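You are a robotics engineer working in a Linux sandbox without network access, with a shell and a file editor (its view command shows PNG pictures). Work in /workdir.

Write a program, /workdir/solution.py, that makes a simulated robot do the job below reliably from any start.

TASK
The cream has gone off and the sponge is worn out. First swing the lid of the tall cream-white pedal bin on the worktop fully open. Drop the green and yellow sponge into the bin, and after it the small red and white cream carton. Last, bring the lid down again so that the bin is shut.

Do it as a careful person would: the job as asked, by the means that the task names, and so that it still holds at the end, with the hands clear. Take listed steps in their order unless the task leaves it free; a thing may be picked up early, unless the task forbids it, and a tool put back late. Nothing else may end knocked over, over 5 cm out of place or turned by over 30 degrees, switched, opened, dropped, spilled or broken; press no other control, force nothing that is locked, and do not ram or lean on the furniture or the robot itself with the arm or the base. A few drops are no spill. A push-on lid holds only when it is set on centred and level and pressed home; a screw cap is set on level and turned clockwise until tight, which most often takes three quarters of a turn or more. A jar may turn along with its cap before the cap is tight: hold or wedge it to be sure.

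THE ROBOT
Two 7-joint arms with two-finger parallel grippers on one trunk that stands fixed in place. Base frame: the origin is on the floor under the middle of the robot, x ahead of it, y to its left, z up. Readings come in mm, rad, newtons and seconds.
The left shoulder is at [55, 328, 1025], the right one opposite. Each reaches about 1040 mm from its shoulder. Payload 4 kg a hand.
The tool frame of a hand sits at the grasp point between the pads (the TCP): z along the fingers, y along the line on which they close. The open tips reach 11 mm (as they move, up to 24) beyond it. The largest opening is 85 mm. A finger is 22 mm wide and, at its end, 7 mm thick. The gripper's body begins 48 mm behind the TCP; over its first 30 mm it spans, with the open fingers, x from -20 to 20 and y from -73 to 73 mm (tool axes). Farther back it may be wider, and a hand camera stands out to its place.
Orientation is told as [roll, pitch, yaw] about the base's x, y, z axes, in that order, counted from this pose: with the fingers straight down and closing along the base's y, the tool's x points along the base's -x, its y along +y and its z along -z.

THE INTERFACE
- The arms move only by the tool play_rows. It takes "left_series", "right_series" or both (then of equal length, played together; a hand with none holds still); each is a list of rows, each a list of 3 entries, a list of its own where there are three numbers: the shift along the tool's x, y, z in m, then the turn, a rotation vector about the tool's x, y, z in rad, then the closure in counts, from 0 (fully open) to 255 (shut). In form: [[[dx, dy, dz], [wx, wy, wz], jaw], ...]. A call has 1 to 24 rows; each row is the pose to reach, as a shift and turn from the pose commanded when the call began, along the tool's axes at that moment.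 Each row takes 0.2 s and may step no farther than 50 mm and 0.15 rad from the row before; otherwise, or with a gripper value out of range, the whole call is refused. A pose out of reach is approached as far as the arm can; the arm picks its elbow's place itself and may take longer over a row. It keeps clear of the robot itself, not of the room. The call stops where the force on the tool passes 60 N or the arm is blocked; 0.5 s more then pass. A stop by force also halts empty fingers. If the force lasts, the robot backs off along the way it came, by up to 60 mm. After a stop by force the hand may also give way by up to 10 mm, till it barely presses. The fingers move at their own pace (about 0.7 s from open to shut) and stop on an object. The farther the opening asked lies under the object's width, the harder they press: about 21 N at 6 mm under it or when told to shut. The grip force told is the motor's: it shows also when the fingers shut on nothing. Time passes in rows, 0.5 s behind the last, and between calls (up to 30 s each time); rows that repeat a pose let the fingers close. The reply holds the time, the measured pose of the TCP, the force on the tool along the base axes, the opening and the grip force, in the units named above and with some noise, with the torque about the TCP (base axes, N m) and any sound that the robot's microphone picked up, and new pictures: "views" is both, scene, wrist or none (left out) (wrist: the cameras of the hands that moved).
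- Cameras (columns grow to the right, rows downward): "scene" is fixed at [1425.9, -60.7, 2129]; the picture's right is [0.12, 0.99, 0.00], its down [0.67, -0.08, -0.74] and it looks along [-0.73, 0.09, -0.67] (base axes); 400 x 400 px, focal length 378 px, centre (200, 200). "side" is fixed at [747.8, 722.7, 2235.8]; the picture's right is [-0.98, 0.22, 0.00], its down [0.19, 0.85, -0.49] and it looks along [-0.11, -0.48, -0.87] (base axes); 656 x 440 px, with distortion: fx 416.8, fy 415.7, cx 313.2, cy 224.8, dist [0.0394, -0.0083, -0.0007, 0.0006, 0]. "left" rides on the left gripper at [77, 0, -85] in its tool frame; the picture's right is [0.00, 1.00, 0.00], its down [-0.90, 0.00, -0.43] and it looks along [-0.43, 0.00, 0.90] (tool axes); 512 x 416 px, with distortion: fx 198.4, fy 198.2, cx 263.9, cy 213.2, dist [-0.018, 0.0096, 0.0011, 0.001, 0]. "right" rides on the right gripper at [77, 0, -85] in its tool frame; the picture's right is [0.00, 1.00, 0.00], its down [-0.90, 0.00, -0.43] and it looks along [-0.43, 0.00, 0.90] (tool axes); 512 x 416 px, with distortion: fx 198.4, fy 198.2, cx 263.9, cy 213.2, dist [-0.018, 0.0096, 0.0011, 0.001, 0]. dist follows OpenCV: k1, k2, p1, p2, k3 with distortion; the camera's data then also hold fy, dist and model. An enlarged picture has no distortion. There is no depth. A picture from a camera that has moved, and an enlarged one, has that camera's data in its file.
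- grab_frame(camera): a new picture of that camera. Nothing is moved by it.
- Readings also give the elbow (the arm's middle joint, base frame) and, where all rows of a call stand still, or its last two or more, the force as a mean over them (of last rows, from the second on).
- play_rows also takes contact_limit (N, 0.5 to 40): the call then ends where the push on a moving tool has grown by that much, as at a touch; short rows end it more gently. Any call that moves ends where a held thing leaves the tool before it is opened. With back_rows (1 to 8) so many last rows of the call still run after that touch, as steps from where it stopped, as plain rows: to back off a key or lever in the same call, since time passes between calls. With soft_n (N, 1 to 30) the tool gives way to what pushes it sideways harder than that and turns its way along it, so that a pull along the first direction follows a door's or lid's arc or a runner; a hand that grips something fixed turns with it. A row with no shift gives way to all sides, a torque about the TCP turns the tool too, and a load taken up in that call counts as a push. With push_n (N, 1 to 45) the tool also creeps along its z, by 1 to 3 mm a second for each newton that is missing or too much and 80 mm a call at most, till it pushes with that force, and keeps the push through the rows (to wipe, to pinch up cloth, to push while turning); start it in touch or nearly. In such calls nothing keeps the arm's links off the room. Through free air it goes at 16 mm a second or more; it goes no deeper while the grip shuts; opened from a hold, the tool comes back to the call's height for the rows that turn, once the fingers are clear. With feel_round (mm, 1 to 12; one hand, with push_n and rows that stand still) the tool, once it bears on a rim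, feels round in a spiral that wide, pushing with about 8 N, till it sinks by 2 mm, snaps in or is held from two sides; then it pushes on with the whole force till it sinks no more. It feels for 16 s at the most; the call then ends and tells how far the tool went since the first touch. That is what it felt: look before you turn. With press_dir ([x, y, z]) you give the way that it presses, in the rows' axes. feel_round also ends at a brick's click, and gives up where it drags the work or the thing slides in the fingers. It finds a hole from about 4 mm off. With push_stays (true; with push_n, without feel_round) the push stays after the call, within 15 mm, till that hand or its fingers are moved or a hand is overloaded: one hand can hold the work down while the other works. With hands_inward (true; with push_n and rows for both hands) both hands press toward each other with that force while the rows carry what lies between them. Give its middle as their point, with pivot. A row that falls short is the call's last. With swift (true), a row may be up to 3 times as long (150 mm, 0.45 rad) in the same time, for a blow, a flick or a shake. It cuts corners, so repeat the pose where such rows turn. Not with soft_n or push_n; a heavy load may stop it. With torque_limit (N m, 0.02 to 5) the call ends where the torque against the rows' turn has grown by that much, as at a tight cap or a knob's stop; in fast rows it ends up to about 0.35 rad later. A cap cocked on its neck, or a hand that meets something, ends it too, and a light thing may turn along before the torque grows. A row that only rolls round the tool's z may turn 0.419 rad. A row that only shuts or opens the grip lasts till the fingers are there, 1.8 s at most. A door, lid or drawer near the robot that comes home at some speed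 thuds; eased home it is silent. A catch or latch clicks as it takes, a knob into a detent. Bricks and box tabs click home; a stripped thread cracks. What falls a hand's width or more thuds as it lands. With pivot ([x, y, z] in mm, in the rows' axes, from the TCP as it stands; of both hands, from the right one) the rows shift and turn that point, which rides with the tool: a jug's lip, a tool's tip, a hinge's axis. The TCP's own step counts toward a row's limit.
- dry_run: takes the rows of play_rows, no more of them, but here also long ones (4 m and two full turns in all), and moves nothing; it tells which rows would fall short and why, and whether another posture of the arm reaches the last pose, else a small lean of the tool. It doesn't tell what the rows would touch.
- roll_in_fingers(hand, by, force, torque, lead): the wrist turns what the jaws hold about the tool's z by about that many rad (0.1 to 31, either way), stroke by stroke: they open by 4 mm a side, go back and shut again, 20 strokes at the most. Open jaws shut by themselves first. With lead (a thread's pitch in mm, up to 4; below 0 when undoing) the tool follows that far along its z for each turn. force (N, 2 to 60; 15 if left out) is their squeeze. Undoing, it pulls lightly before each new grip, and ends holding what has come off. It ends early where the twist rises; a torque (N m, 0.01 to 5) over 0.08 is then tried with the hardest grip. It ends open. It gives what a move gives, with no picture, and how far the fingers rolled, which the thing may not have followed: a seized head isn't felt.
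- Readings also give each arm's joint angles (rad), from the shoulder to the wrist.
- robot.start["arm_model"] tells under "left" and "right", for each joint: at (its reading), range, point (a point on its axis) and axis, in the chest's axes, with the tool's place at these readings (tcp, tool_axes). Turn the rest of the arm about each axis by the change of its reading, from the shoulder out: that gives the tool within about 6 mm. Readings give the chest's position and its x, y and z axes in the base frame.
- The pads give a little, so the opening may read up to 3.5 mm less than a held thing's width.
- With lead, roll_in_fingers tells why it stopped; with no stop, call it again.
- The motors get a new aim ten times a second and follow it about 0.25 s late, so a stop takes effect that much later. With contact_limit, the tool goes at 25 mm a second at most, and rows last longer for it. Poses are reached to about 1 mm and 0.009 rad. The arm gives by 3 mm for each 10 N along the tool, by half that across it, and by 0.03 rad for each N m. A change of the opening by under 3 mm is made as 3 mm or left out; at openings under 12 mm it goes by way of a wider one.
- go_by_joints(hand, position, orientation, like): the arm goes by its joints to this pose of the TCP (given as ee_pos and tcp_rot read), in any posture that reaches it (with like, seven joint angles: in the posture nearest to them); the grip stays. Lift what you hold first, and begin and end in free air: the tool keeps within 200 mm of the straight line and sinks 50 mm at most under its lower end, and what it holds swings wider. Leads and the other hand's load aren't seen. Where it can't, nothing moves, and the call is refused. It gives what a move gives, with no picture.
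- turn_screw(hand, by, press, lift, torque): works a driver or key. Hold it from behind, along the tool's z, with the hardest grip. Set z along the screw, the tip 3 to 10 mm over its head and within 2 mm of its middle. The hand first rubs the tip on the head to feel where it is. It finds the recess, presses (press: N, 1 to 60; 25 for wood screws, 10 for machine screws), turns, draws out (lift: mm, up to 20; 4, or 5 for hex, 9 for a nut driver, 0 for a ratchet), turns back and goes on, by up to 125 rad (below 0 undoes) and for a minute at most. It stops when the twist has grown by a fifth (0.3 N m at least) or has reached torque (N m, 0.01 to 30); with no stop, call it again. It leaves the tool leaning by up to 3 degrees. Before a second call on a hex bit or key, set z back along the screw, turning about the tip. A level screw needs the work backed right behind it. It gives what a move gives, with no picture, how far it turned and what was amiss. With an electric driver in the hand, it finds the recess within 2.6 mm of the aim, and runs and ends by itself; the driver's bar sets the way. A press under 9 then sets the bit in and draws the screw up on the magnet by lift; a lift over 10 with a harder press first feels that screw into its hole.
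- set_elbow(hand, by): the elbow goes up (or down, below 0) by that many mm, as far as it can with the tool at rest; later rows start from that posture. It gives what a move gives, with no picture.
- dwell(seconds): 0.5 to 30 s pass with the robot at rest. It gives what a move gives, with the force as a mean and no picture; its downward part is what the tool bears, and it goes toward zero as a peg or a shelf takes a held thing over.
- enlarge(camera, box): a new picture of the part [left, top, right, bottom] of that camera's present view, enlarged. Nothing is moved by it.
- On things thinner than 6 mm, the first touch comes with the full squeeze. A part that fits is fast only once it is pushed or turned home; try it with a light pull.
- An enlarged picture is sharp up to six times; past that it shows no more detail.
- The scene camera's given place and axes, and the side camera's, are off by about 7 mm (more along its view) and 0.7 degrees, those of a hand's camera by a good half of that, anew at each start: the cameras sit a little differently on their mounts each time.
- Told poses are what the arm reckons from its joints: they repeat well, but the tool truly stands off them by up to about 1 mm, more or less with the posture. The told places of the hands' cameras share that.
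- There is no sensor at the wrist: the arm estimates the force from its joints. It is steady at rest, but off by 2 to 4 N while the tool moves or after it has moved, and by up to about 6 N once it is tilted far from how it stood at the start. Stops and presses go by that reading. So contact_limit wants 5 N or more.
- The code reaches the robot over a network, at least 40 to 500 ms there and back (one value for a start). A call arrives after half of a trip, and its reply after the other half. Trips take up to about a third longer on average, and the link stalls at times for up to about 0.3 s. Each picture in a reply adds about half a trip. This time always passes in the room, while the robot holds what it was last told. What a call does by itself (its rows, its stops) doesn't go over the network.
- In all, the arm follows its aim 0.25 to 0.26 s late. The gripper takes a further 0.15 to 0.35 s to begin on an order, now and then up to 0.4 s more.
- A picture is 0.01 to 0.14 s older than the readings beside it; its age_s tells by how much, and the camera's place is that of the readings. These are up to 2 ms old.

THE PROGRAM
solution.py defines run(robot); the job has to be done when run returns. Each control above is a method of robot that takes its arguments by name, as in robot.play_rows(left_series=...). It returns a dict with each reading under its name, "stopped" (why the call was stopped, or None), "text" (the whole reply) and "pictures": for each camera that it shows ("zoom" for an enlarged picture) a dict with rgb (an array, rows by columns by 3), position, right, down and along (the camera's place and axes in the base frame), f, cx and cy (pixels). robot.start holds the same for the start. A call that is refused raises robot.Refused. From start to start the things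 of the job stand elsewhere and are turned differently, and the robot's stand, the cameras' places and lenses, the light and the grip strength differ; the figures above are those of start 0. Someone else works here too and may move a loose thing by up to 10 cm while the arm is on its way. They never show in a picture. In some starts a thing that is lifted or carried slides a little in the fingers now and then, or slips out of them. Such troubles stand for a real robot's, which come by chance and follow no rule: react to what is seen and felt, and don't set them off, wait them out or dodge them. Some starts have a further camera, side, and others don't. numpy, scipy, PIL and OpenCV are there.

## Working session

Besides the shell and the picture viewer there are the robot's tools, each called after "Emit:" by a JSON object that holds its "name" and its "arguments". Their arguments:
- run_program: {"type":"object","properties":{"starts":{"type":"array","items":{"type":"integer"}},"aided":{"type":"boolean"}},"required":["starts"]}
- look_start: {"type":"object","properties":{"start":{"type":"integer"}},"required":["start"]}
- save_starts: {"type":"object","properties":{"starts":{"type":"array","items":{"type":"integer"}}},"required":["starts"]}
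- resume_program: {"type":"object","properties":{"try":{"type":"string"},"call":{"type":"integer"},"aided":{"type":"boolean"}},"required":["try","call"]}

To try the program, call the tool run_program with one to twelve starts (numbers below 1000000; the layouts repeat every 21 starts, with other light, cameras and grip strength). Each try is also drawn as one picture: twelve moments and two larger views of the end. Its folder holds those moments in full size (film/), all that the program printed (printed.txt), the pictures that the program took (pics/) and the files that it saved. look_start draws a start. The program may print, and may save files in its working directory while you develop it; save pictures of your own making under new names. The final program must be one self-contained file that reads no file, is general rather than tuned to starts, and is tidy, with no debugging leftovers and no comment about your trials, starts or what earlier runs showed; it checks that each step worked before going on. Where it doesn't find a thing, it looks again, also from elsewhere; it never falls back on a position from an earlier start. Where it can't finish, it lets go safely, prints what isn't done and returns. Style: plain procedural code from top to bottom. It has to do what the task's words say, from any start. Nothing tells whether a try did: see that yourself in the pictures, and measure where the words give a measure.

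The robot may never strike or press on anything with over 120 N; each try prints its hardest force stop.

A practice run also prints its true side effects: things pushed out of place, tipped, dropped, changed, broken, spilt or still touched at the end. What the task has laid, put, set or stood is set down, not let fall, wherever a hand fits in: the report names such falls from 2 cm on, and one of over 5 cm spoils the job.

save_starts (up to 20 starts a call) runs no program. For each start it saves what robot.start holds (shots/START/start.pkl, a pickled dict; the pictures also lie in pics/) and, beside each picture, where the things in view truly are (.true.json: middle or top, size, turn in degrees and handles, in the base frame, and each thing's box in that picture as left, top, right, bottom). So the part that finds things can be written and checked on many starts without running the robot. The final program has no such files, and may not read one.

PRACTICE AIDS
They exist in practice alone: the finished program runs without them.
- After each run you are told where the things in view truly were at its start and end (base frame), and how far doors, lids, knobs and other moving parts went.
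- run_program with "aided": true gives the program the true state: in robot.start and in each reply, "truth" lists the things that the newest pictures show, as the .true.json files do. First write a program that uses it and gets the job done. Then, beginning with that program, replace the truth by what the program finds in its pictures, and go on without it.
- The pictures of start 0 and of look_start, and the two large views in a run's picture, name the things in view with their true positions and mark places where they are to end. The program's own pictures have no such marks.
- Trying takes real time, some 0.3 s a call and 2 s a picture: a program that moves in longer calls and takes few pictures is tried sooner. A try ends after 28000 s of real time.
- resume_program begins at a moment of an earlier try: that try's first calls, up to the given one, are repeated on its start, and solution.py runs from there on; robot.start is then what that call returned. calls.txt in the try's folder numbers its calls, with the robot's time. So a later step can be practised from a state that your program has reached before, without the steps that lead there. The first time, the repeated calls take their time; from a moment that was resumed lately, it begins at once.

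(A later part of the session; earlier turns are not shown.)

```bash
cd /workdir/dev && cat p0_head.py p6_job.py
```

```text
"""Open the pedal bin by its tab, drop in the sponge and then the cream carton, and shut it.

Lengths are in mm and angles in rad, in the base frame unless said otherwise. A pose is a
position and a matrix whose columns are the tool's axes.
"""
import itertools

import cv2
import numpy as np
from scipy.ndimage import map_coordinates
from scipy.spatial.transform import Rotation

HANDS = ("left", "right")
UP = np.array([0.0, 0.0, 1.0])
TOOL_DOWN = np.diag([-1.0, 1.0, -1.0])

WORKTOP = 900.0
OVER_CLUTTER = WORKTOP + 125  # only the bin stands much higher than this
ROOMY = 55.0  # clearance wanted for moves by the joints
LIFT = 85.0  # straight up with a gripped thing, which clears the pedal

BIN_RADIUS = 124.0
BIN_RIM = WORKTOP + 345
HINGE_Z = BIN_RIM + 4
HINGE_OFFSET = 125.0  # behind the bin's axis
LID_OPEN = np.radians(94)
TAB_REACH = 147.0  # from the middle of the lid
TAB_HALF_WIDTH = 37.0
FORK_PLAY = np.radians(1.8)  # by which the lid lags behind the fingers that lift it

FULL_OPENING = 85.0
TIP_REACH = 23.0  # of nearly shut fingers, beyond the TCP
CAMERA_PLACE = np.array([77.0, 0.0, -85.0])  # in the tool frame
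FIXED_MOUNT_ERROR = [4.5, 4.5, 8, 0.008, 0.008, 0.008]  # shift and turn, in the camera's axes
HAND_MOUNT_ERROR = [2.5, 2.5, 3, 0.0045, 0.0045, 0.0045]

ARM = {}  # kinematic model of each arm
NOW = {}  # latest readings
JAW = {}  # closure last ordered for each hand
MOUNT = {}  # correction found for each camera's mount
WORLD = {}  # the bin's place, how far off that may be, and the lid's angle
RNG = np.random.default_rng(0)


# ---------------------------------------------------------------- geometry

def unit(v):
    v = np.asarray(v, float)
    return v / np.linalg.norm(v, axis=-1, keepdims=True)


def heading(angle):
    return np.stack([np.cos(angle), np.sin(angle), np.zeros_like(angle)], -1)


def azimuth(v):
    return np.arctan2(v[..., 1], v[..., 0])


def wrap(angle, period=2 * np.pi):
    return (angle + period / 2) % period - period / 2


def turn(vector):
    return Rotation.from_rotvec(vector).as_matrix()


def turn_vector(matrix):
    return Rotation.from_matrix(matrix).as_rotvec()


def tool_axes(z, x):
    """Tool axes with the fingers along z and the camera on the side of x."""
    z = unit(z)
    x = unit(x - z * np.dot(x, z))
    return np.column_stack([x, np.cross(z, x), z])


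def steps_through(poses, step, step_turn):
    """Poses at even steps along the straight moves from the first pose through the others."""
    out = []
    for (p0, r0), (p1, r1) in zip(poses, poses[1:]):
        w = turn_vector(r0.T @ r1)
        n = int(max(np.linalg.norm(p1 - p0) / step, np.linalg.norm(w) / step_turn)) + 1
        share = np.arange(1, n + 1)[:, None] / n
        out += zip(p0 + share * (p1 - p0), r0 @ turn(share * w))
    return out


def lid_frame(place, angle):
    """Middle of the lid and its axes (to the tab, along the hinge, out of the dome).

    The bin's place is (x, y, heading of its front). The angle may be an array.
    """
    front = heading(place[2])
    cos, sin = np.cos(angle)[..., None], np.sin(angle)[..., None]
    radial, normal = front * cos + UP * sin, UP * cos - front * sin
    hinge = np.array([place[0], place[1], HINGE_Z]) - HINGE_OFFSET * front
    return hinge + HINGE_OFFSET * radial, np.stack([radial, np.cross(normal, radial), normal], -1)


# ---------------------------------------------------------------- the lid

def rest_both(robot):
    return all([rest(robot, hand) for hand in HANDS])


def survey_bin(robot, spread):
    """Look at the bin with both hands, one from each side; true if that fixes its place and lid."""
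    WORLD["doubt"] = 45
    target = np.append(WORLD["bin"][:2], BIN_RIM - 45 + 50 * WORLD["lid"])
    views = []
    for hand, off in zip(HANDS, (-spread, spread)):
        go_to_view(robot, [hand], viewpoints(target, azimuth(-target) + off, 0.6, 480))
        view, = look(robot, [hand])
        views += look_closer(robot, view, target + 45 * UP, 190 + 25 * WORLD["lid"])
        rest(robot, hand)
    found = locate_bin(views, WORLD["bin"], is_raised=False)
    if WORLD["lid"] and not found:
        found = locate_bin(views, WORLD["bin"], is_raised=True)
    if found:
        place, angle, fixes = found
        WORLD.update(bin=place, doubt=0, lid=angle)
        for hand in HANDS:
            MOUNT[hand] = MOUNT[hand] + fixes[hand]
    return bool(found)


def find_bin(robot):
    """Find the shut bin and the way it faces; true if it is found."""
    views = [make_view(*named) for named in robot.start["pictures"].items()]
    raise_hands(robot)
    wrong = []
    for spread in (0.8, 1.15, 0.5, 0.95, 0.65):
        views = views[-6:] + look(robot, MOUNT)
        WORLD["bin"] = guess_bin(views, wrong)
        if survey_bin(robot, spread):
            return True
        wrong.append(WORLD["bin"])
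    return False


def find_bin_again(robot):
    """Measure the bin and its lid anew, keeping clear of an open lid meanwhile; true if found."""
    WORLD.update(doubt=45, lid=LID_OPEN)
    rest_both(robot)
    return any(survey_bin(robot, spread) for spread in (0.8, 1.15, 0.5, 0.95))


def lid_shows_swung(robot, hand, opening):
    """Whether new pictures, with this hand near the tab, show the lid fully open or shut."""
    views = look(robot, MOUNT)
    state = mouth_state(views, WORLD["bin"])
    if not opening:
        return state == "shut"
    near = [view for view in views if view["name"] == hand]
    _, angle, _, shares = fit_bin(near, WORLD["bin"], LID_OPEN, [2, 2, 0.01, 0.03])
    DEBUG.update(angle=np.degrees(angle), shares=shares)
    return state == "open" and shares[0] > 0.25 and settled(angle) == LID_OPEN


def fork_lid(robot, hand, poses):
    """Slip the fingers round the tab, swing the lid, ease it home and draw out; true if done."""
    went = (glide(robot, hand, poses[:3], step=15, contact_limit=12)
            and glide(robot, hand, poses[3:-3], step=14)
            and glide(robot, hand, poses[-3:-2], step=1.5))
    if went:
        glide(robot, hand, poses[-2:], step=15)
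    else:
        retrace(robot, hand, poses[:-2], 5)
    return went


def bin_is_in_place(robot):
    """Whether new pictures show the bin where it was, the hands' ones to a finer measure."""
    views = look(robot, MOUNT)
    near = [view for view in views if view["name"] in HANDS]
    return not (bin_has_moved(views) or bin_has_moved(near, step=4))


def go_to_tab(robot, opening, tried):
    """Bring a hand before the tab. Returns it and the poses that swing the lid, or None."""
    for _ in range(4):
        rest_both(robot)
        plan = plan_swing(opening, tried)
        if not plan:
            continue
        hand, style, posture = plan
        tried.append((hand, posture))
        angles, poses = fork_path(style, opening)
        set_opening(robot, hand, fork_opening(style))
        arrived = travel(robot, hand, posture)
        if arrived and foresee(hand, poses, 8, angles, opening=45, at_tab=True) is not None:
            return hand, poses
    return None


def swing_lid(robot, opening):
    """Open the lid fully or shut it; true once the pictures show it so."""
    goal = LID_OPEN if opening else 0.0
    tried, confirmed = [], False
    for _ in range(5):
        if WORLD["lid"] == goal:
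            break
        ready = go_to_tab(robot, opening, tried)
        if ready and (confirmed or bin_is_in_place(robot)):
            hand, poses = ready
            if fork_lid(robot, hand, poses) and lid_shows_swung(robot, hand, opening):
                WORLD["lid"] = goal
                break
        before = WORLD["bin"]
        if not find_bin_again(robot):
            return False
        confirmed = np.linalg.norm((WORLD["bin"] - before)[:2]) < 12
        if not confirmed:
            tried.clear()
    return WORLD["lid"] == goal


# ---------------------------------------------------------------- the sponge and the carton

def search(robot, model, lost_at, wrong):
    """Look for the thing with all cameras, then from places round the bin; it or None."""
    rest_both(robot)
    views = look(robot, MOUNT)
    if bin_has_moved(views) or mouth_state(views, WORLD["bin"]) == "shut":
        if not (find_bin_again(robot) and swing_lid(robot, opening=True)):
            return None
        rest_both(robot)
        views = look(robot, MOUNT)
    thing = spot(views, model, lost_at, 0.2, wrong)
    middle, front = np.append(WORLD["bin"][:2], WORKTOP), azimuth(-WORLD["bin"])
    targets = [middle + far * heading(front + off)
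               for off, far in ((1.4, 380), (-1.4, 380), (0, 190), (2.3, 330), (-2.3, 330))]
    for target in targets:
        if thing:
            break
        hand = go_to_view(robot, HANDS, viewpoints(target, front, 0.95, 400))
        if hand:
            thing = spot(look(robot, [hand]), model, lost_at, 0.2, wrong)
            rest(robot, hand)
    return thing


def grasp_moved_along(p, r, thing, seen, most):
    """The grasp, moved along with a thing that is now seen a little off; None if too far off."""
    sides = np.hstack([seen["axes"], -seen["axes"]]).T[np.tile(seen["size"] < 70, 2)]
    across = unit(r[:, 1] * [1, 1, 0])
    side = sides[(sides @ across).argmax()]
    shift, spin = seen["centre"] - thing["centre"], wrap(azimuth(side) - azimuth(across))
    if np.linalg.norm(shift) > most or abs(shift[2]) > 1 or side @ across < 0.93:
        return None
    spin = turn(spin * UP)
    return seen["centre"] + spin @ (p - thing["centre"]), spin @ r


def draw_back(robot, hand):
    """Draw the open hand back along its fingers until it is above the things on the worktop."""
    p, r = tool_pose(hand)
    if p[2] < OVER_CLUTTER + 70:
        glide(robot, hand, [(p - r[:, 2] * (OVER_CLUTTER + 75 - p[2]) / max(-r[2, 2], 0.6), r)])


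def close_in(robot, hand, model, thing, grasp, lost_at):
    """From above the thing, come down round it, steering by the hand's pictures.

    Returns the thing as last seen (or None), and whether the fingers now stand round it.
    """
    p, r, back = grasp
    for first, last, most in ((back, 65, 40), (65, 0, 12)):
        seen = spot(look(robot, [hand]), model, lost_at, model["sure"])
        pose = seen and grasp_moved_along(p, r, thing, seen, most)
        if not pose:
            return seen, False
        thing, (p, r) = seen, pose
        way = [(p - r[:, 2] * gap, r) for gap in (first, last)]
        whole = steps_through([tool_pose(hand), way[0], pose], 20, 0.08)
        if foresee(hand, whole, 2, low=True) is None or not glide(
                robot, hand, way, contact_limit=12):
            return thing, False
    return thing, True


def pick_up(robot, model, lost_at):
    """Find the thing and grip it. Returns the hand and the balls that cover its load, or None."""
    thing, tried, wrong = None, [], []
    for _ in range(10):
        thing = thing or search(robot, model, lost_at, wrong)
        if not thing:
            return None
        plan, seen = plan_grasp(thing, tried), None
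        if plan:
            hand, posture, grasp = plan
            tried.append((hand, posture))
            if not travel(robot, hand, posture):
                rest(robot, hand)
                continue
            seen, around = close_in(robot, hand, model, thing, grasp, lost_at)
            if around:
                p, r = tool_pose(hand)
                width = seen["size"][np.abs(r[:, 1] @ seen["axes"]).argmax()]
                set_opening(robot, hand, model["squeeze"] * width)
                if holds(hand):
                    return hand, load_balls(seen, p, r)
                set_opening(robot, hand, FULL_OPENING)
            if around or NOW["stopped"]:
                seen, lost_at = None, thing["centre"]
            draw_back(robot, hand)
        if not seen:
            wrong.append(thing["centre"])
        thing = seen
    return None


def carry_over_bin(robot, hand, load):
    """Lift the load and take it over the bin's mouth; true if it is still held there.

    If it is held but cannot be dropped, it is set down again where it was.
    """
    p, r = tool_pose(hand)
    way = [(p + LIFT * UP, r)]
    if glide(robot, hand, way, step=15) and holds(hand):
        plan = plan_carry(hand, joints(hand), load)
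        way += plan[1] if plan else []
        if plan and glide(robot, hand, way[1:]) and not bin_has_moved(look(robot, MOUNT)):
            return holds(hand)
    if holds(hand):
        retrace(robot, hand, way, 30)
        glide(robot, hand, [(p, r)], contact_limit=8)
    return False


def look_into_bin(robot, model):
    """Whether the thing shows in the bin from straight above."""
    rest_both(robot)
    hand = go_to_view(robot, HANDS, viewpoints_over_bin())
    return bool(hand) and shows_in_bin(robot, hand, model)


def drop_in_bin(robot, model):
    """Take the thing from the worktop and drop it into the open bin; true once it is in.

    A thing that was let go over the mouth and is nowhere outside counts as in, even if hidden.
    """
    lost_at, dropped = None, False
    for _ in range(12):
        held = pick_up(robot, model, lost_at)
        if not held:
            return dropped or (lost_at is not None and look_into_bin(robot, model))
        hand, load = held
        dropped = carry_over_bin(robot, hand, load)
        set_opening(robot, hand, FULL_OPENING)
        lost_at = tool_pose(hand)[0]
        if np.linalg.norm((lost_at - WORLD["bin"])[:2]) < BIN_RADIUS:
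            if shows_in_bin(robot, hand, model) or look_into_bin(robot, model):
                return True
        else:
            draw_back(robot, hand)
    return False


# ---------------------------------------------------------------- the job

def do_steps(robot):
    """Do the steps in their order and return how many of them are done."""
    if not (find_bin(robot) and swing_lid(robot, opening=True)):
        return 0
    if not drop_in_bin(robot, sponge_model()):
        return 1
    if not drop_in_bin(robot, carton_model()):
        return 2
    if not swing_lid(robot, opening=False):
        return 3
    return 4


def run(robot):
    note(robot.start)
    load_arms(robot.start)
    JAW.update(left=0, right=0)
    MOUNT.update({camera: np.zeros(6) for camera in robot.start["pictures"]})
    WORLD.update(bin=None, doubt=0, lid=0.0)
    done = do_steps(robot)
    rest_both(robot)
    steps = ["open the lid", "drop the sponge into the bin", "drop the carton into the bin",
             "shut the lid"]
    print("Not done: " + ", ".join(steps[done:]) + "." if steps[done:] else "The job is done.")
```

```bash
cd /workdir/dev && cat p4_see.py
```

```text
# ---------------------------------------------------------------- pictures

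def block(xs, ys, zs):
    return np.array(list(itertools.product(xs, ys, zs)), float)


def rings(profile, count=48):
    """Points on a body of revolution, from its (radius, height) pairs."""
    circle = heading(np.linspace(0, 2 * np.pi, count, endpoint=False))
    return np.vstack([radius * circle + height * UP for radius, height in profile])


def project(view, points):
    """Pixels and depths of points in a view."""
    seen = (points - view["position"]) @ view["axes"]
    pixels = view["centre"] + view["focus"] * seen[..., :2] / np.maximum(seen[..., 2:], 1)
    return pixels, seen[..., 2]


def silhouette(view, points):
    """The points that bound a convex body in a view, in order round it, and their pixels."""
    pixels, depth = project(view, points)
    ahead = np.flatnonzero(depth > 10)
    if len(ahead) >= 3:
        ahead = ahead[cv2.convexHull(pixels[ahead].astype("f4"), returnPoints=False)[:, 0]]
    return points[ahead], pixels[ahead]


def paint(image, view, points, value):
    pixels = silhouette(view, points)[1]
    if len(pixels) >= 3:
        cv2.fillConvexPoly(image, np.round(pixels * 8).astype("i4"), value, shift=3)


def robot_mask(view):
    """1 where a view shows the room, 0 where the robot's arms may be in the way."""
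    mask = np.ones(view["rgb"].shape[:2], "f4")
    ball = rings([(np.cos(a), np.sin(a)) for a in np.linspace(-1.3, 1.3, 5)], 10)
    for hand in HANDS:
        centres, radii = arm_balls(hand, joints(hand))
        balls = centres[0][:, None] + radii[:, None, None] * ball
        if view["name"] != hand:
            for k in range(len(balls)):
                paint(mask, view, balls[k:k + 2 if k < 12 else k + 1].reshape(-1, 3), 0)
            continue
        p, r = tool_pose(hand)
        y = NOW[hand + "_gripper_width"] / 2
        tip = TIP_REACH + 3 - 12 * (2 * y / FULL_OPENING) ** 2
        for side in (1, -1):
            pad = block((-12, 12), (side * (y - 3), side * (y + 10)), (tip - 45, tip))
            links = np.vstack([block((-18, 18), (side * (y - 1), side * (y + 27)), [tip - 48]),
                               block((-20, 20), (0, side * (48 + y / 2)), [-66])])
            for part in (pad, links):
                paint(mask, view, p + part @ r.T, 0)
        paint(mask, view, p + block((-30, 30), (-36, 36), (-90, -56)) @ r.T, 0)
    return mask


def remount(view, fix):
    """A view whose camera is shifted and turned a little on its mount."""
    return dict(view, position=view["position"] + view["axes"] @ fix[:3],
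                axes=view["axes"] @ turn(fix[3:]))


def make_view(name, picture):
    """A picture freed of distortion, with its camera, its brightness and the robot's mask."""
    rgb = np.ascontiguousarray(picture["rgb"]).astype("u1")
    focus = np.array([picture["f"], picture.get("fy", picture["f"])])
    centre = np.array([picture["cx"], picture["cy"]]) - 0.5
    inside = np.ones(rgb.shape[:2], "f4")
    if picture.get("dist") is not None:
        matrix = np.vstack([np.column_stack([np.diag(focus), centre]), UP])
        rgb, inside = (cv2.undistort(image, matrix, np.array(picture["dist"], float))
                       for image in (rgb, inside))
    view = {"name": name, "position": np.array(picture["position"]), "focus": focus,
            "axes": np.column_stack([picture[key] for key in ("right", "down", "along")]),
            "centre": centre, "rgb": rgb,
            "grey": cv2.GaussianBlur(rgb.astype("f4").mean(2), (0, 0), 0.7)}
    view = remount(view, MOUNT[name])
    view["free"] = robot_mask(view) * inside
    return view


def look(robot, cameras):
    """A new view from each of the cameras."""
    return [make_view(name, note(robot.grab_frame(camera=name))["pictures"][name])
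            for name in cameras]


def look_closer(robot, view, point, radius):
    """The view and, if the point is in it, an enlarged one of the point's surroundings."""
    pixel, depth = project(view, point)
    half = radius * view["focus"][0] / max(depth, radius)
    box = np.clip([pixel - half, pixel + half], 0, view["rgb"].shape[1::-1]).astype(int)
    if depth < radius or np.min(box[1] - box[0]) < half:
        return [view]
    reply = note(robot.enlarge(camera=view["name"], box=box.ravel().tolist()))
    return [view, make_view(view["name"], reply["pictures"]["zoom"])]


def sample(image, pixels):
    return map_coordinates(image, [pixels[..., 1], pixels[..., 0]], order=1)


# ---------------------------------------------------------------- finding the bin

DOME = rings([(124.5, -4), (124.5, 6), (110, 18.5), (90, 26.5), (50, 30)])
DRUMS = [rings([(126, WORKTOP), (126, WORKTOP + 19)]),
         rings([(123, WORKTOP + 19), (123, BIN_RIM - 9)]),
         rings([(124.5, BIN_RIM - 9), (124.5, BIN_RIM)])]  # dark foot, body, dark band
HINGE = block((-127.5, -119), (-39, 39), (BIN_RIM - 30, BIN_RIM + 10))
HULL = np.vstack([DRUMS[1], DOME + HINGE_Z * UP])
TAB_EDGES = [block([np.sqrt(125 ** 2 - y ** 2), 144], [y], (-0.5, 4.5)) for y in (-37, -12, 12, 37)]


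def bin_parts(place, angle, eye, plain=False):
    """The bin as convex parts (points, cream?, on the lid?), from hindmost to foremost.

    plain: without the tab and the hinge, for a bin whose front is not known.
    """
    foot, axes = np.array([place[0], place[1], 0]), lid_frame(place, 0.0)[1]
    middle, lid_axes = lid_frame(place, angle)
    body = [(foot + drum, k == 1, False) for k, drum in enumerate(DRUMS)]
    lid = [(middle + DOME @ lid_axes.T, True, True)]
    if plain:
        return body + lid
    lid += [(middle + np.vstack(TAB_EDGES[k:k + 2]) @ lid_axes.T, False, True) for k in range(3)]
    radial, _, normal = (eye - middle) @ lid_axes
    if radial < -50 and normal > 0:
        lid.reverse()
    parts = body + lid if normal > 0 else lid + body
    if (eye - foot) @ axes[:, 0] < 50 and angle < 0.2:
        parts.append((foot + HINGE @ axes.T, False, False))
    return parts


def outline(view, parts):
    """The visible edges of convex parts that should show in a picture.

    Returns points on them, the way (in pixels) to their lighter side, how sure that side is
    (2: cream on a dark part, 1: cream on the room, 0: the tab on the room), and whether they
    move with the lid.
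    """
    hulls = [silhouette(view, points) + tuple(marks) for points, *marks in parts]
    hulls = [hull for hull in hulls if len(hull[0]) >= 3]
    points, inward, owner = [np.zeros((0, 3))], [np.zeros((0, 2))], []
    for k, (corners, pixels, _, _) in enumerate(hulls):
        sides = np.roll(corners, -1, 0) - corners
        lengths = np.linalg.norm(np.cross(sides, unit(corners - view["position"])), axis=1)
        run = np.append(0, np.cumsum(lengths))
        share, side = np.modf(np.interp(np.arange(2, run[-1], 4), run, np.arange(len(run))))
        side = side.astype(int)
        points.append(corners[side] + share[:, None] * sides[side])
        inward.append(unit((np.roll(pixels, -1, 0) - pixels)[side] @ [[0, 1], [-1, 0]]))
        owner += [k] * len(side)
    points, inward, owner = np.vstack(points), np.vstack(inward), np.array(owner, int)
    pixels, depth = project(view, points)
    probes = pixels + np.array([1, -1])[:, None, None] * inward * view["focus"] / depth[:, None]
    front = np.full((2, len(points)), -1)
    for k, (_, corners, _, _) in enumerate(hulls):
        normals = (np.roll(corners, -1, 0) - corners) @ [[0, 1], [-1, 0]]
        front[(probes @ normals.T >= (corners * normals).sum(1)).all(-1)] = k
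    inner, outer = front
    cream, on_lid = np.array([hull[2:] for hull in hulls] + [(False, False)]).T
    keep = (inner == owner) & (outer < owner)
    keep &= (cream[inner] != cream[outer]) | (on_lid[inner] & (outer < 0))
    toward = np.where(cream[owner, None], inward, -inward)
    sure = np.where(outer >= 0, 2, cream[owner])
    return points[keep], toward[keep], sure[keep], on_lid[owner[keep]]


def contrast(view, parts, gap, shifts=np.zeros((1, 3))):
    """How much of an outline is lighter on its light side, for each shift of the parts."""
    points, toward, sure, _ = outline(view, parts)
    pixels, depth = project(view, points[sure > 0] + shifts[:, None])
    across = toward[sure > 0] * (gap * view["focus"][0] / np.maximum(depth, 50))[..., None]
    total = np.zeros(len(shifts))
    for far in (0.6, 1.3):
        light, dark = (pixels + side * far * across for side in (1, -1))
        ratio = (sample(view["grey"], light) + 15) / (sample(view["grey"], dark) + 15)
        seen = sample(view["free"], light) * sample(view["free"], dark) * (depth > 50)
        total += (np.tanh(np.log(ratio) / 0.35) * seen).sum(1)
    return total / 2


def guess_bin(views, wrong):
    """The likeliest place of the shut bin within reach, away from those that proved wrong."""
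    shifts = block(range(-52, 53, 15), range(-52, 53, 15), [0])
    places, scores = [], []
    for anchor in block(range(180, 1000, 120), range(-840, 841, 120), [0]):
        places.append(anchor + shifts)
        scores.append(sum(contrast(view, [(HULL + anchor, True, False)], 18, shifts)
                          for view in views))
    places, scores = np.vstack(places), np.concatenate(scores)
    for place in wrong:
        scores[np.linalg.norm(places[:, :2] - place[:2], axis=1) < 130] *= 0.6
    return places[scores.argmax()]


def match_edges(view, points, toward, certain, reach):
    """How far (mm) beside each outline point the clearest edge lies, and which are in view."""
    pixels, depth = project(view, points)
    scale = view["focus"][0] / depth
    span = np.maximum(reach * scale, 2.5)
    places = np.linspace(-1, 1, 41)
    line = pixels[:, None] + (places * span[:, None])[..., None] * toward[:, None]
    nudge = toward[:, None] * np.maximum(0.8, span / 20)[:, None, None]
    step = sample(view["grey"], line + nudge) - sample(view["grey"], line - nudge)
    step = np.where(certain[:, None], step, np.maximum(step, -0.6 * step))
    free = sample(view["free"], line + 2 * nudge) * sample(view["free"], line - 2 * nudge) > 0.99
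    peak = (step * free * (1 - 0.5 * places ** 2))[:, 1:-1].argmax(1) + 1
    before, top, after = (step[np.arange(len(step)), peak + k] for k in (-1, 0, 1))
    found = (top > 5) & (top >= before) & (top >= after) & free[:, 20]
    between = (after - before) / np.maximum(2 * (2 * top - before - after), 1e-6)
    return np.where(found, (places[peak] + between / 20) * span / scale, np.nan), free[:, 20]


def fit_bin(views, place, angle, doubt, plain=False):
    """Fit the bin's place and its lid's angle to the edges in views.

    doubt: how far off the given x, y, heading and angle may be. The errors of the cameras'
    mounts are fitted along. Also returns these, and the share of each view's outline that its
    picture bears out.
    """
    names = sorted({view["name"] for view in views})
    spread = np.concatenate([doubt] + [HAND_MOUNT_ERROR if name in HANDS else FIXED_MOUNT_ERROR
                                       for name in names])
    first = np.append(place, [angle] + [0] * 6 * len(names))
    guess = first.copy()
    for reach in (18, 18, 12, 12, 8, 8, 5, 4, 3, 3):
        normal, right, shares = np.diag(spread ** -2.0), (first - guess) / spread ** 2, []
        middle, axes = lid_frame(guess[:3], 0.0)
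        hinge = middle - HINGE_OFFSET * axes[:, 0]
        for view in views:
            k = 4 + 6 * names.index(view["name"])
            view = remount(view, guess[k:k + 6])
            parts = bin_parts(guess[:3], guess[3], view["position"], plain)
            points, toward, sure, on_lid = outline(view, parts)
            offset, visible = match_edges(view, points, toward, sure == 2, reach)
            shares.append(np.sum(~np.isnan(offset)) / (visible.sum() + 10))
            sight, along = points - view["position"], view["axes"][:, 2]
            across = toward @ view["axes"][:, :2].T
            across -= np.outer((across * sight).sum(1) / (sight @ along), along)
            rows = np.zeros((len(points), len(guess)))
            rows[:, :2] = across[:, :2]
            rows[:, 2] = np.cross(points - middle, across)[:, 2]
            rows[:, 3] = on_lid * (np.cross(across, points - hinge) @ axes[:, 1])
            rows[:, k:k + 3] = -across @ view["axes"]
            rows[:, k + 3:k + 6] = np.cross(across, sight) @ view["axes"]
            noise = np.hypot(2.5, 2 * (sight @ along) / view["focus"][0])
            weight = np.nan_to_num(1 / noise ** 2 / (1 + (offset / (0.4 * reach)) ** 2))
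            normal += rows.T @ (rows * weight[:, None])
            right += rows.T @ np.nan_to_num(offset * weight)
        guess += np.linalg.solve(normal, right)
    return guess[:3], guess[3], dict(zip(names, guess[4:].reshape(-1, 6))), np.array(shares)


def mouth_state(views, place):
    """Whether the views show the bin's mouth "open" (dark) or "shut"; None if none sees it.

    Only those parts of the mouth count that neither an arm nor an open lid would hide.
    """
    mouth = rings([(radius, BIN_RIM) for radius in (25, 50, 70, 85)], 24) + place * [1, 1, 0]
    middle, axes = lid_frame(place, LID_OPEN)
    greys = []
    for view in views:
        free = view["free"].copy()
        paint(free, view, middle + 1.1 * DOME @ axes.T, 0)
        pixels, depth = project(view, mouth)
        seen = (sample(free, pixels) > 0.9) & (depth > 50)
        if seen.mean() > 0.25 and view["position"][2] > BIN_RIM + 50:
            greys.append(np.median(sample(view["grey"], pixels[seen])))
    DEBUG.update(greys=greys)
    if not greys:
        return None
    return "open" if min(greys) < 80 else "shut"


def settled(angle):
    """A measured angle of the lid. Past its balance the lid lies against its stop."""
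    return LID_OPEN if angle > LID_OPEN - np.radians(3.5) else angle


def locate_bin(views, place, is_raised):
    """The bin in views from two sides, near a place and with its lid raised or shut, or None."""
    angle = LID_OPEN * is_raised
    shifts = block(range(-120, 121, 8), range(-120, 121, 8), [0])
    hull = [(HULL + place * [1, 1, 0], True, False)]
    scores = sum(contrast(view, bin_parts(place, angle, view["position"]) if is_raised else hull,
                          10, shifts) for view in views)
    place = place + shifts[scores.argmax()]
    doubt = [30, 30, 0.2, 0.05] if is_raised else [30, 30, 1e-3, 1e-4]
    place, angle, fixes, _ = fit_bin(views, place, angle, doubt, plain=not is_raised)
    trued = [remount(view, fixes[view["name"]]) for view in views]
    fronts = np.radians(np.arange(0, 360, 3))
    scores = np.array([
        sum(contrast(view, bin_parts([*place[:2], front], angle, view["position"]), 3)[0]
            for view in trued) for front in place[2] + fronts])
    margin = scores.max() - scores[np.abs(wrap(fronts - fronts[scores.argmax()])) > 0.4].max()
    place[2] = wrap(place[2] + fronts[scores.argmax()])
    place, angle, fixes, shares = fit_bin(views, place, angle, [10, 10, 0.05, doubt[3]])
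    DEBUG.update(margin=margin, shares=shares, fit=(place, angle))
    state, least = ("open", 0.38) if is_raised else ("shut", 0.5)
    borne_out = margin > 12 and np.median(shares) > least and mouth_state(views, place) == state
    return (place, settled(angle) if is_raised else 0.0, fixes) if borne_out else None


def bin_has_moved(views, step=8):
    """Whether the views show the bin clearly better at another place than where it was."""
    span = step * np.arange(-14, 15)
    shifts, total = block(span, span, [0]), 0
    for view in views:
        parts = bin_parts(WORLD["bin"], WORLD["lid"], view["position"])
        scores = contrast(view, parts, step, shifts).reshape(len(span), -1)
        slack = 3 if view["name"] in HANDS else 9
        total += cv2.dilate(scores, np.ones((slack, slack)))
    here = total[len(span) // 2, len(span) // 2]
    DEBUG.update(here=here, best=total.max(), shift=shifts[total.argmax()])
    return total.max() > 1.25 * here + 15
```

```bash
cd /workdir/dev && cat p3_plan.py p2_move.py
```

```text
# ---------------------------------------------------------------- plans

def fork_depth(tilt):
    """How much of the tab lies between the fingers."""
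    return 22 + 18 * np.sin(tilt)


def fork_opening(style):
    return max(26, fork_depth(style["tilt"]) * np.sin(style["tilt"]) + 19)


def fork_pose(style, angle, back=0.0):
    """Pose with the tab loose between the fingers, for the lid at this angle.

    The hand comes from one side of the tab. As the lid rises its swing toward the front goes
    from one value to another, and it tilts toward the lid's underside to stay within reach.
    """
    share = min(angle / LID_OPEN, 1)
    swing = style["swing"][0] + share * (style["swing"][1] - style["swing"][0])
    tilt, side = style["tilt"] * share ** 2, style["side"]
    inward = np.array([-np.sin(swing), side * np.cos(swing), 0])
    outward = np.array([np.cos(swing), side * np.sin(swing), 0])
    z = inward * np.cos(tilt) + UP * np.sin(tilt)
    depth = fork_depth(tilt)
    tip = np.array([BIN_RADIUS + 6, side * (depth - TAB_HALF_WIDTH), 2]) + 11 * outward
    p = tip - inward * depth / 2 + z * (depth / 2 * np.cos(tilt) - TIP_REACH - back)
    middle, axes = lid_frame(WORLD["bin"], angle)
    return middle + axes @ p, axes @ tool_axes(z, outward)


def fork_path(style, opening):
    """Lid angles and poses for going in at the tab, swinging the lid and drawing out."""
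    first, last = WORLD["lid"], (LID_OPEN + FORK_PLAY) * opening
    stages = [(first, 70), (first, 35)] + [(angle, 0) for angle in np.linspace(first, last, 15)]
    stages += [(last, 35), (last, 70)]
    angles = np.minimum([angle for angle, _ in stages], LID_OPEN)
    return angles, [fork_pose(style, *stage) for stage in stages]


def plan_swing(opening, tried):
    """The best way to swing the lid as (hand, style, first posture), or None.

    The postures are sought at the open end of the swing, where there are the fewest.
    """
    ends = [(0, 0), (20, 0), (40, 0), (-12, 0), (0, 15), (20, 15), (0, 30), (-12, 30), (0, 42),
            (-12, 42), (-12, 52)]
    styles = [{"side": side, "swing": np.radians([first, last]), "tilt": np.radians(tilt)}
              for side in (1, -1) for first in (0, 25, 50, 75) for last, tilt in ends]
    order = -1 if opening else 1
    angles = fork_path(styles[0], opening)[0][::order]
    paths = stack_paths([fork_path(style, opening)[1][::order] for style in styles])
    price = np.array([2.5 * s["tilt"] + 0.5 * abs(s["swing"][0] - s["swing"][1]) for s in styles])
    plans = []
    for hand in HANDS:
        q, which = postures(hand, list(zip(paths[0][:, 2], paths[1][:, 2])), 24)
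        if not len(q):
            continue
        q = follow(hand, q, [part[which][:, 1::-1] for part in paths])[0][:, -1]
        trails, cost = follow(hand, q, [part[which] for part in paths])
        trails, first = trails[:, 1:], trails[:, -1 if opening else 1]
        cost += price[which] + effort(hand, first) + repetition(hand, first, tried)
        best = np.argsort(cost)[:150]
        cost = cost[best] + crowding(hand, trails[best], 12, angles, opening=45, at_tab=True)
        plans += [(c, hand, styles[which[k]], first[k]) for c, k in zip(cost, best) if c < np.inf]
    return min(plans, key=lambda plan: plan[0])[1:] if plans else None


def grasp_poses(thing):
    """Poses that grip a thing, each with its price and the distance to come in from."""
    centre, axes, size = thing["centre"], thing["axes"], thing["size"]
    top = 2 * centre[2] - WORKTOP
    tall = top > WORKTOP + 80
    height = max(top - 19, WORKTOP + 27)
    out = []
    for k, sign in itertools.product(range(3), (1, -1)):
        if abs(axes[2, k]) > 0.5 or size[k] > 70:
            continue
        y = sign * axes[:, k]
        upright = tool_axes(-UP, np.cross(y, -UP))
        for lean, slant in itertools.product((0, 15, -15, 30, -30, 45, -45), (0, 10, -10, 20, -20)):
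            if tall and abs(slant) > 10:
                continue
            r = upright @ turn(np.radians([0, lean, 0])) @ turn(np.radians([slant, 0, 0]))
            rise = 0 if tall else 18 * np.sin(np.radians(abs(slant))) + abs(lean) / 15
            p = np.array([centre[0], centre[1], height + rise])
            if not tall:
                p -= r[:, 2] * [8, 8, 0]
            back = max(OVER_CLUTTER + 75 - p[2], 115 * -r[2, 2]) / -r[2, 2]
            out.append((p, r, abs(lean) / (60 if tall else 30) + (slant / 9) ** 2, back))
    return out


def load_balls(thing, p, r):
    """Balls in the tool frame that cover a thing gripped at this pose."""
    size = np.sort(thing["size"])
    along = thing["axes"][:, np.argmax(thing["size"])] * (size[2] - size[0]) / 2
    centres = (thing["centre"] + np.outer([-1, 0, 1], along) - p) @ r
    return np.column_stack([centres, np.full(3, np.hypot(size[0], size[1]) / 2 + 6)])


def ways_round_lid(start, hand):
    """Short lines over the worktop from a point to the bin's axis that pass the open lid."""
    goal = np.array([*WORLD["bin"][:2], 0])
    front, sideways, _ = lid_frame(WORLD["bin"], 0.0)[1].T
    sideways = sideways * np.sign(sideways @ (ARM[hand]["shoulder"] - goal))
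    lines = []
    for room in (60, 85, 115):
        far, behind, beside, before = (
            goal + along * front + (BIN_RADIUS + room) * sideways
            for along in (-200 - room, -175 - room / 2, -140, -120 + room / 2))
        for vias in ([], [before], [beside], [behind, before], [far, before]):
            line = np.array([start * [1, 1, 0]] + vias + [goal])
            probe = np.vstack([np.linspace(a, b, 12) for a, b in zip(line, line[1:])])
            gaps = bin_gap(probe[None] + (HINGE_Z + 125) * UP, LID_OPEN)[0]
            if gaps.min() > min(0.8 * room, gaps[0] - 5):
                if vias or not lines:
                    lines.append(line)
                break
    return lines


def plan_carry(hand, q, load):
    """Cost and corner poses of the best way from a posture to over the open bin, or None."""
    p, r = pose_of(hand, q)
    reach_down = np.max(load[:, 3] - load[:, :3] @ r[2])
    clear = p + UP * max(0, OVER_CLUTTER + 20 + reach_down - p[2])
    toward = azimuth(WORLD["bin"] - ARM[hand]["shoulder"])
    corners, prices = [], []
    for (rank, line), dip, swing, roll in itertools.product(
            enumerate(ways_round_lid(p + r @ load[1, :3], hand)),
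            np.radians([60, 45, 30, 15]), np.radians([0, 30, -30]), np.radians(range(0, 360, 30))):
        z = heading(toward + swing) * np.cos(dip) - UP * np.sin(dip)
        end = tool_axes(z, UP) @ turn([0, 0, roll])
        twist = np.linalg.norm(turn_vector(r.T @ end))
        if abs(end[2, 1]) > 0.45 or twist > 2.1:
            continue
        level = BIN_RIM + 35 + max(np.max(load[:, 3] - load[:, :3] @ end[2]), 45)
        way = [(point - end @ load[1, :3] * [1, 1, 0] + level * UP, end) for point in line]
        price = 0.3 * rank + 0.6 * twist + abs(end[2, 1])
        corners.append([(p, r)] + way)
        prices.append(price)
        if len(way) > 2:
            corners.append([(p, r), (clear, r)] + way[1:])
            prices.append(price + 0.3)
    if not corners:
        return None
    paths = stack_paths([steps_through(way, 45, 0.13) for way in corners])
    trails, cost = follow(hand, np.tile(q, (len(corners), 1)), paths)
    cost += prices
    best = np.flatnonzero(cost < np.inf)
    cost = cost[best] + crowding(hand, trails[best], 8, opening=60, low=True, load=load)
    return (cost.min(), corners[best[cost.argmin()]][1:]) if np.any(cost < np.inf) else None


def plan_grasp(thing, tried):
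    """The best way to take a thing from which it can be carried to the bin, or None."""
    grasps = grasp_poses(thing)
    paths = stack_paths([[(p - r[:, 2] * back * k / 4, r) for k in range(1, 5)]
                         for p, r, _, back in grasps])
    options = []
    for hand in HANDS:
        q, which = postures(hand, [grasp[:2] for grasp in grasps], 14)
        if not len(q):
            continue
        trails, cost = follow(hand, q, [part[which] for part in paths])
        cost += np.array([grasp[2] for grasp in grasps])[which] + effort(hand, trails[:, -1])
        cost += repetition(hand, trails[:, -1], tried)
        best = np.argsort(cost)[:200]
        cost = cost[best] + crowding(hand, trails[best], 8, opening=FULL_OPENING, low=True)
        options += [(c, hand, which[k], trails[k]) for c, k in zip(cost, best) if c < np.inf]
    plans, weighed = [], []
    for cost, hand, k, trail in sorted(options, key=lambda option: option[0]):
        if len(weighed) >= (6 if plans else 30):
            break
        if any(hand == h and np.abs(trail[0] - q).max() < 0.5 for h, q in weighed):
            continue
        weighed.append((hand, trail[0]))
        p, r, _, back = grasps[k]
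        lifted = solve(hand, trail[:1], p + LIFT * UP, r, 6)[0][0]
        carry = plan_carry(hand, lifted, load_balls(thing, p, r))
        if carry:
            plans.append((cost + carry[0], hand, trail[-1], (p, r, back)))
    return min(plans, key=lambda plan: plan[0])[1:] if plans else None


def viewpoints(target, bearing, height, distance):
    """Poses whose camera sees the target from about this bearing and height, with prices."""
    out = []
    for off, rise, far, roll in itertools.product((0, 20, -20, 45, -45), (0, 15, -15),
                                                  (1, 0.8, 1.3), (0, 45, -45)):
        up = height + np.radians(rise)
        sight = -heading(bearing + np.radians(off)) * np.cos(up) - UP * np.sin(up)
        r = tool_axes(sight, UP) @ turn([0, 0, np.radians(roll)]) @ turn([0, 0.12, 0])
        price = abs(off) / 25 + abs(rise) / 20 + 3 * abs(far - 1) + abs(roll) / 60
        out.append((target - sight * distance * far - r @ CAMERA_PLACE, r, price))
    return out


def viewpoints_over_bin():
    """Poses whose camera sees the floor of the open bin between the fingers, with prices."""
    out = []
    for swing, dip, rise in itertools.product(range(-75, 76, 25), (55, 45, 35), (190, 240)):
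        ahead = heading(azimuth(WORLD["bin"]) + np.radians(swing))
        r = tool_axes(ahead * np.cos(np.radians(dip)) - UP * np.sin(np.radians(dip)), UP)
        eye = np.append(WORLD["bin"][:2], BIN_RIM + rise) - 85 * ahead
        out.append((eye - r @ CAMERA_PLACE, r, (55 - dip) / 20))
    return out


def go_to_view(robot, hands, views):
    """Take one of the hands to the best of the viewpoints; returns that hand, or None."""
    options = []
    for hand in hands:
        q, which = postures(hand, [view[:2] for view in views], 6)
        cost = np.array([view[2] for view in views])[which] + effort(hand, q)
        cost += crowding(hand, q[:, None], ROOMY - 15)
        options += [(cost[k], hand, q[k]) for k in np.argsort(cost)[:3] if cost[k] < np.inf]
    for _, hand, q in sorted(options, key=lambda option: option[0]):
        if travel(robot, hand, q):
            return hand
        rest(robot, hand)
    return None


# ---------------------------------------------------------------- moving

def note(reply):
    NOW.update(reply)
    return reply


def other_hand(hand):
    return HANDS[hand == "left"]


def joints(hand):
    return np.array(NOW[hand + "_joint angles"])


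def tool_pose(hand):
    r = Rotation.from_euler("xyz", NOW[hand + "_tcp_rot"]).as_matrix() @ TOOL_DOWN
    return np.array(NOW[hand + "_ee_pos"]), r


def set_opening(robot, hand, opening):
    """Open or shut the fingers and return the opening they reach."""
    JAW[hand] = int(round(255 * (1 - opening / FULL_OPENING)))
    note(robot.play_rows(**{hand + "_series": [[[0, 0, 0], [0, 0, 0], JAW[hand]]]}))
    return NOW[hand + "_gripper_width"]


def holds(hand):
    """Whether the fingers press on something. They are never told to shut on each other."""
    return NOW[hand + "_gripper_force"] > 0.7


def glide(robot, hand, poses, step=35, step_turn=0.1, **limits):
    """Move the tool on straight lines through the poses; true if it arrives."""
    way = steps_through([tool_pose(hand)] + poses, step, step_turn)
    for first in range(0, len(way), 24):
        p, r = tool_pose(hand)
        part = way[first:first + 24]
        rows = [[(r.T @ (to_p - p) / 1000).tolist(), turn_vector(r.T @ to_r).tolist(), JAW[hand]]
                for to_p, to_r in part]
        try:
            reply = note(robot.play_rows(**{hand + "_series": rows}, **limits))
        except robot.Refused:
            return False
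        if reply["stopped"] or np.linalg.norm(tool_pose(hand)[0] - part[-1][0]) > 10:
            return False
    return True


def retrace(robot, hand, poses, step):
    """Take the tool back to the beginning of a way on which it has stopped."""
    way = poses[:1] + steps_through(poses, 12, 0.06)
    gaps = [np.linalg.norm(p - tool_pose(hand)[0]) for p, _ in way]
    return glide(robot, hand, way[np.argmin(gaps):0:-2] + way[:1], step=step)


def pose_of(hand, q):
    p, r, _, _ = forward(hand, q)
    return p[0], r[0]


def glide_to_posture(robot, hand, goal, within, **how):
    """Move the tool straight to a posture's pose if that is free and ends near the posture."""
    need = min(25, clearance(hand, np.array([joints(hand), goal]), **how).min() - 6)
    pose = pose_of(hand, goal)
    end = foresee(hand, steps_through([tool_pose(hand), pose], 25, 0.08), need, **how)
    return end is not None and np.abs(end - goal).max() < within and glide(robot, hand, [pose])


def go_by_joints(robot, hand, goal, barred, **how):
    """Go to a posture in short legs in joint space. A leg that goes wrong is barred."""
    first = joints(hand)
    for q in np.linspace(first, goal, int(np.abs(goal - first).max() / 1.1) + 2)[1:]:
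        p, r = pose_of(hand, q)
        orientation = Rotation.from_matrix(r @ TOOL_DOWN).as_euler("xyz")
        try:
            note(robot.go_by_joints(hand=hand, position=p.tolist(),
                                    orientation=orientation.tolist(), like=q.tolist()))
        except robot.Refused:
            if not glide_to_posture(robot, hand, q, 0.35, **how):
                barred.append(joints(hand))
        if np.abs(joints(hand) - q).max() > 0.35:
            barred.append(q)
            return False
    return True


def is_at(hand, q):
    """Whether the tool stands at the pose of this posture."""
    (p, r), (to_p, to_r) = tool_pose(hand), pose_of(hand, q)
    return np.linalg.norm(p - to_p) < 8 and np.linalg.norm(turn_vector(r.T @ to_r)) < 0.04


def travel(robot, hand, goal, **how):
    """Take the arm through free air to a posture; true if the tool gets to its pose."""
    barred = []
    for _ in range(5):
        if glide_to_posture(robot, hand, goal, 0.3, **how):
            return True
        route = find_route(hand, goal, barred, **how)
        if route is None:
            return False
        if is_at(hand, route[0]) or glide_to_posture(robot, hand, route[0], 0.35, **how):
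            if all(go_by_joints(robot, hand, q, barred, **how) for q in route[1:]):
                if not is_at(hand, goal):
                    glide_to_posture(robot, hand, goal, 0.8, **how)
            if is_at(hand, goal):
                return True
    return False


def raise_hands(robot):
    """Draw both hands back toward the shoulders and up above the bin's height."""
    for hand in HANDS:
        p, r = tool_pose(hand)
        back = unit((ARM[hand]["shoulder"] - p) * [1, 1, 0])
        drawn = p + 45 * back
        raised = np.array([drawn[0], drawn[1], max(p[2], BIN_RIM + 105)])
        tilted = turn(0.6 * np.cross(back, -UP)) @ r
        glide(robot, hand, [(drawn, r), (raised, tilted)], step_turn=0.08)


def rest(robot, hand):
    """Open an empty hand and fold its arm up, clear of the lid and of the other arm's work."""
    if JAW[hand]:
        set_opening(robot, hand, FULL_OPENING)
    options = np.array([[outward, -0.5, 0, 1.6, 0, 1.2, 0] for outward in (-0.7, -1.3, -1.9, 0)])
    room = np.min([clearance(hand, options, a) for a in np.linspace(0, LID_OPEN, 4)], axis=0)
    for q in options[np.argsort(-np.minimum(room, 130), kind="stable")[:2]]:
        if np.abs(joints(hand) - q).max() < 0.35 or travel(robot, hand, q):
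            return True
    return False
```

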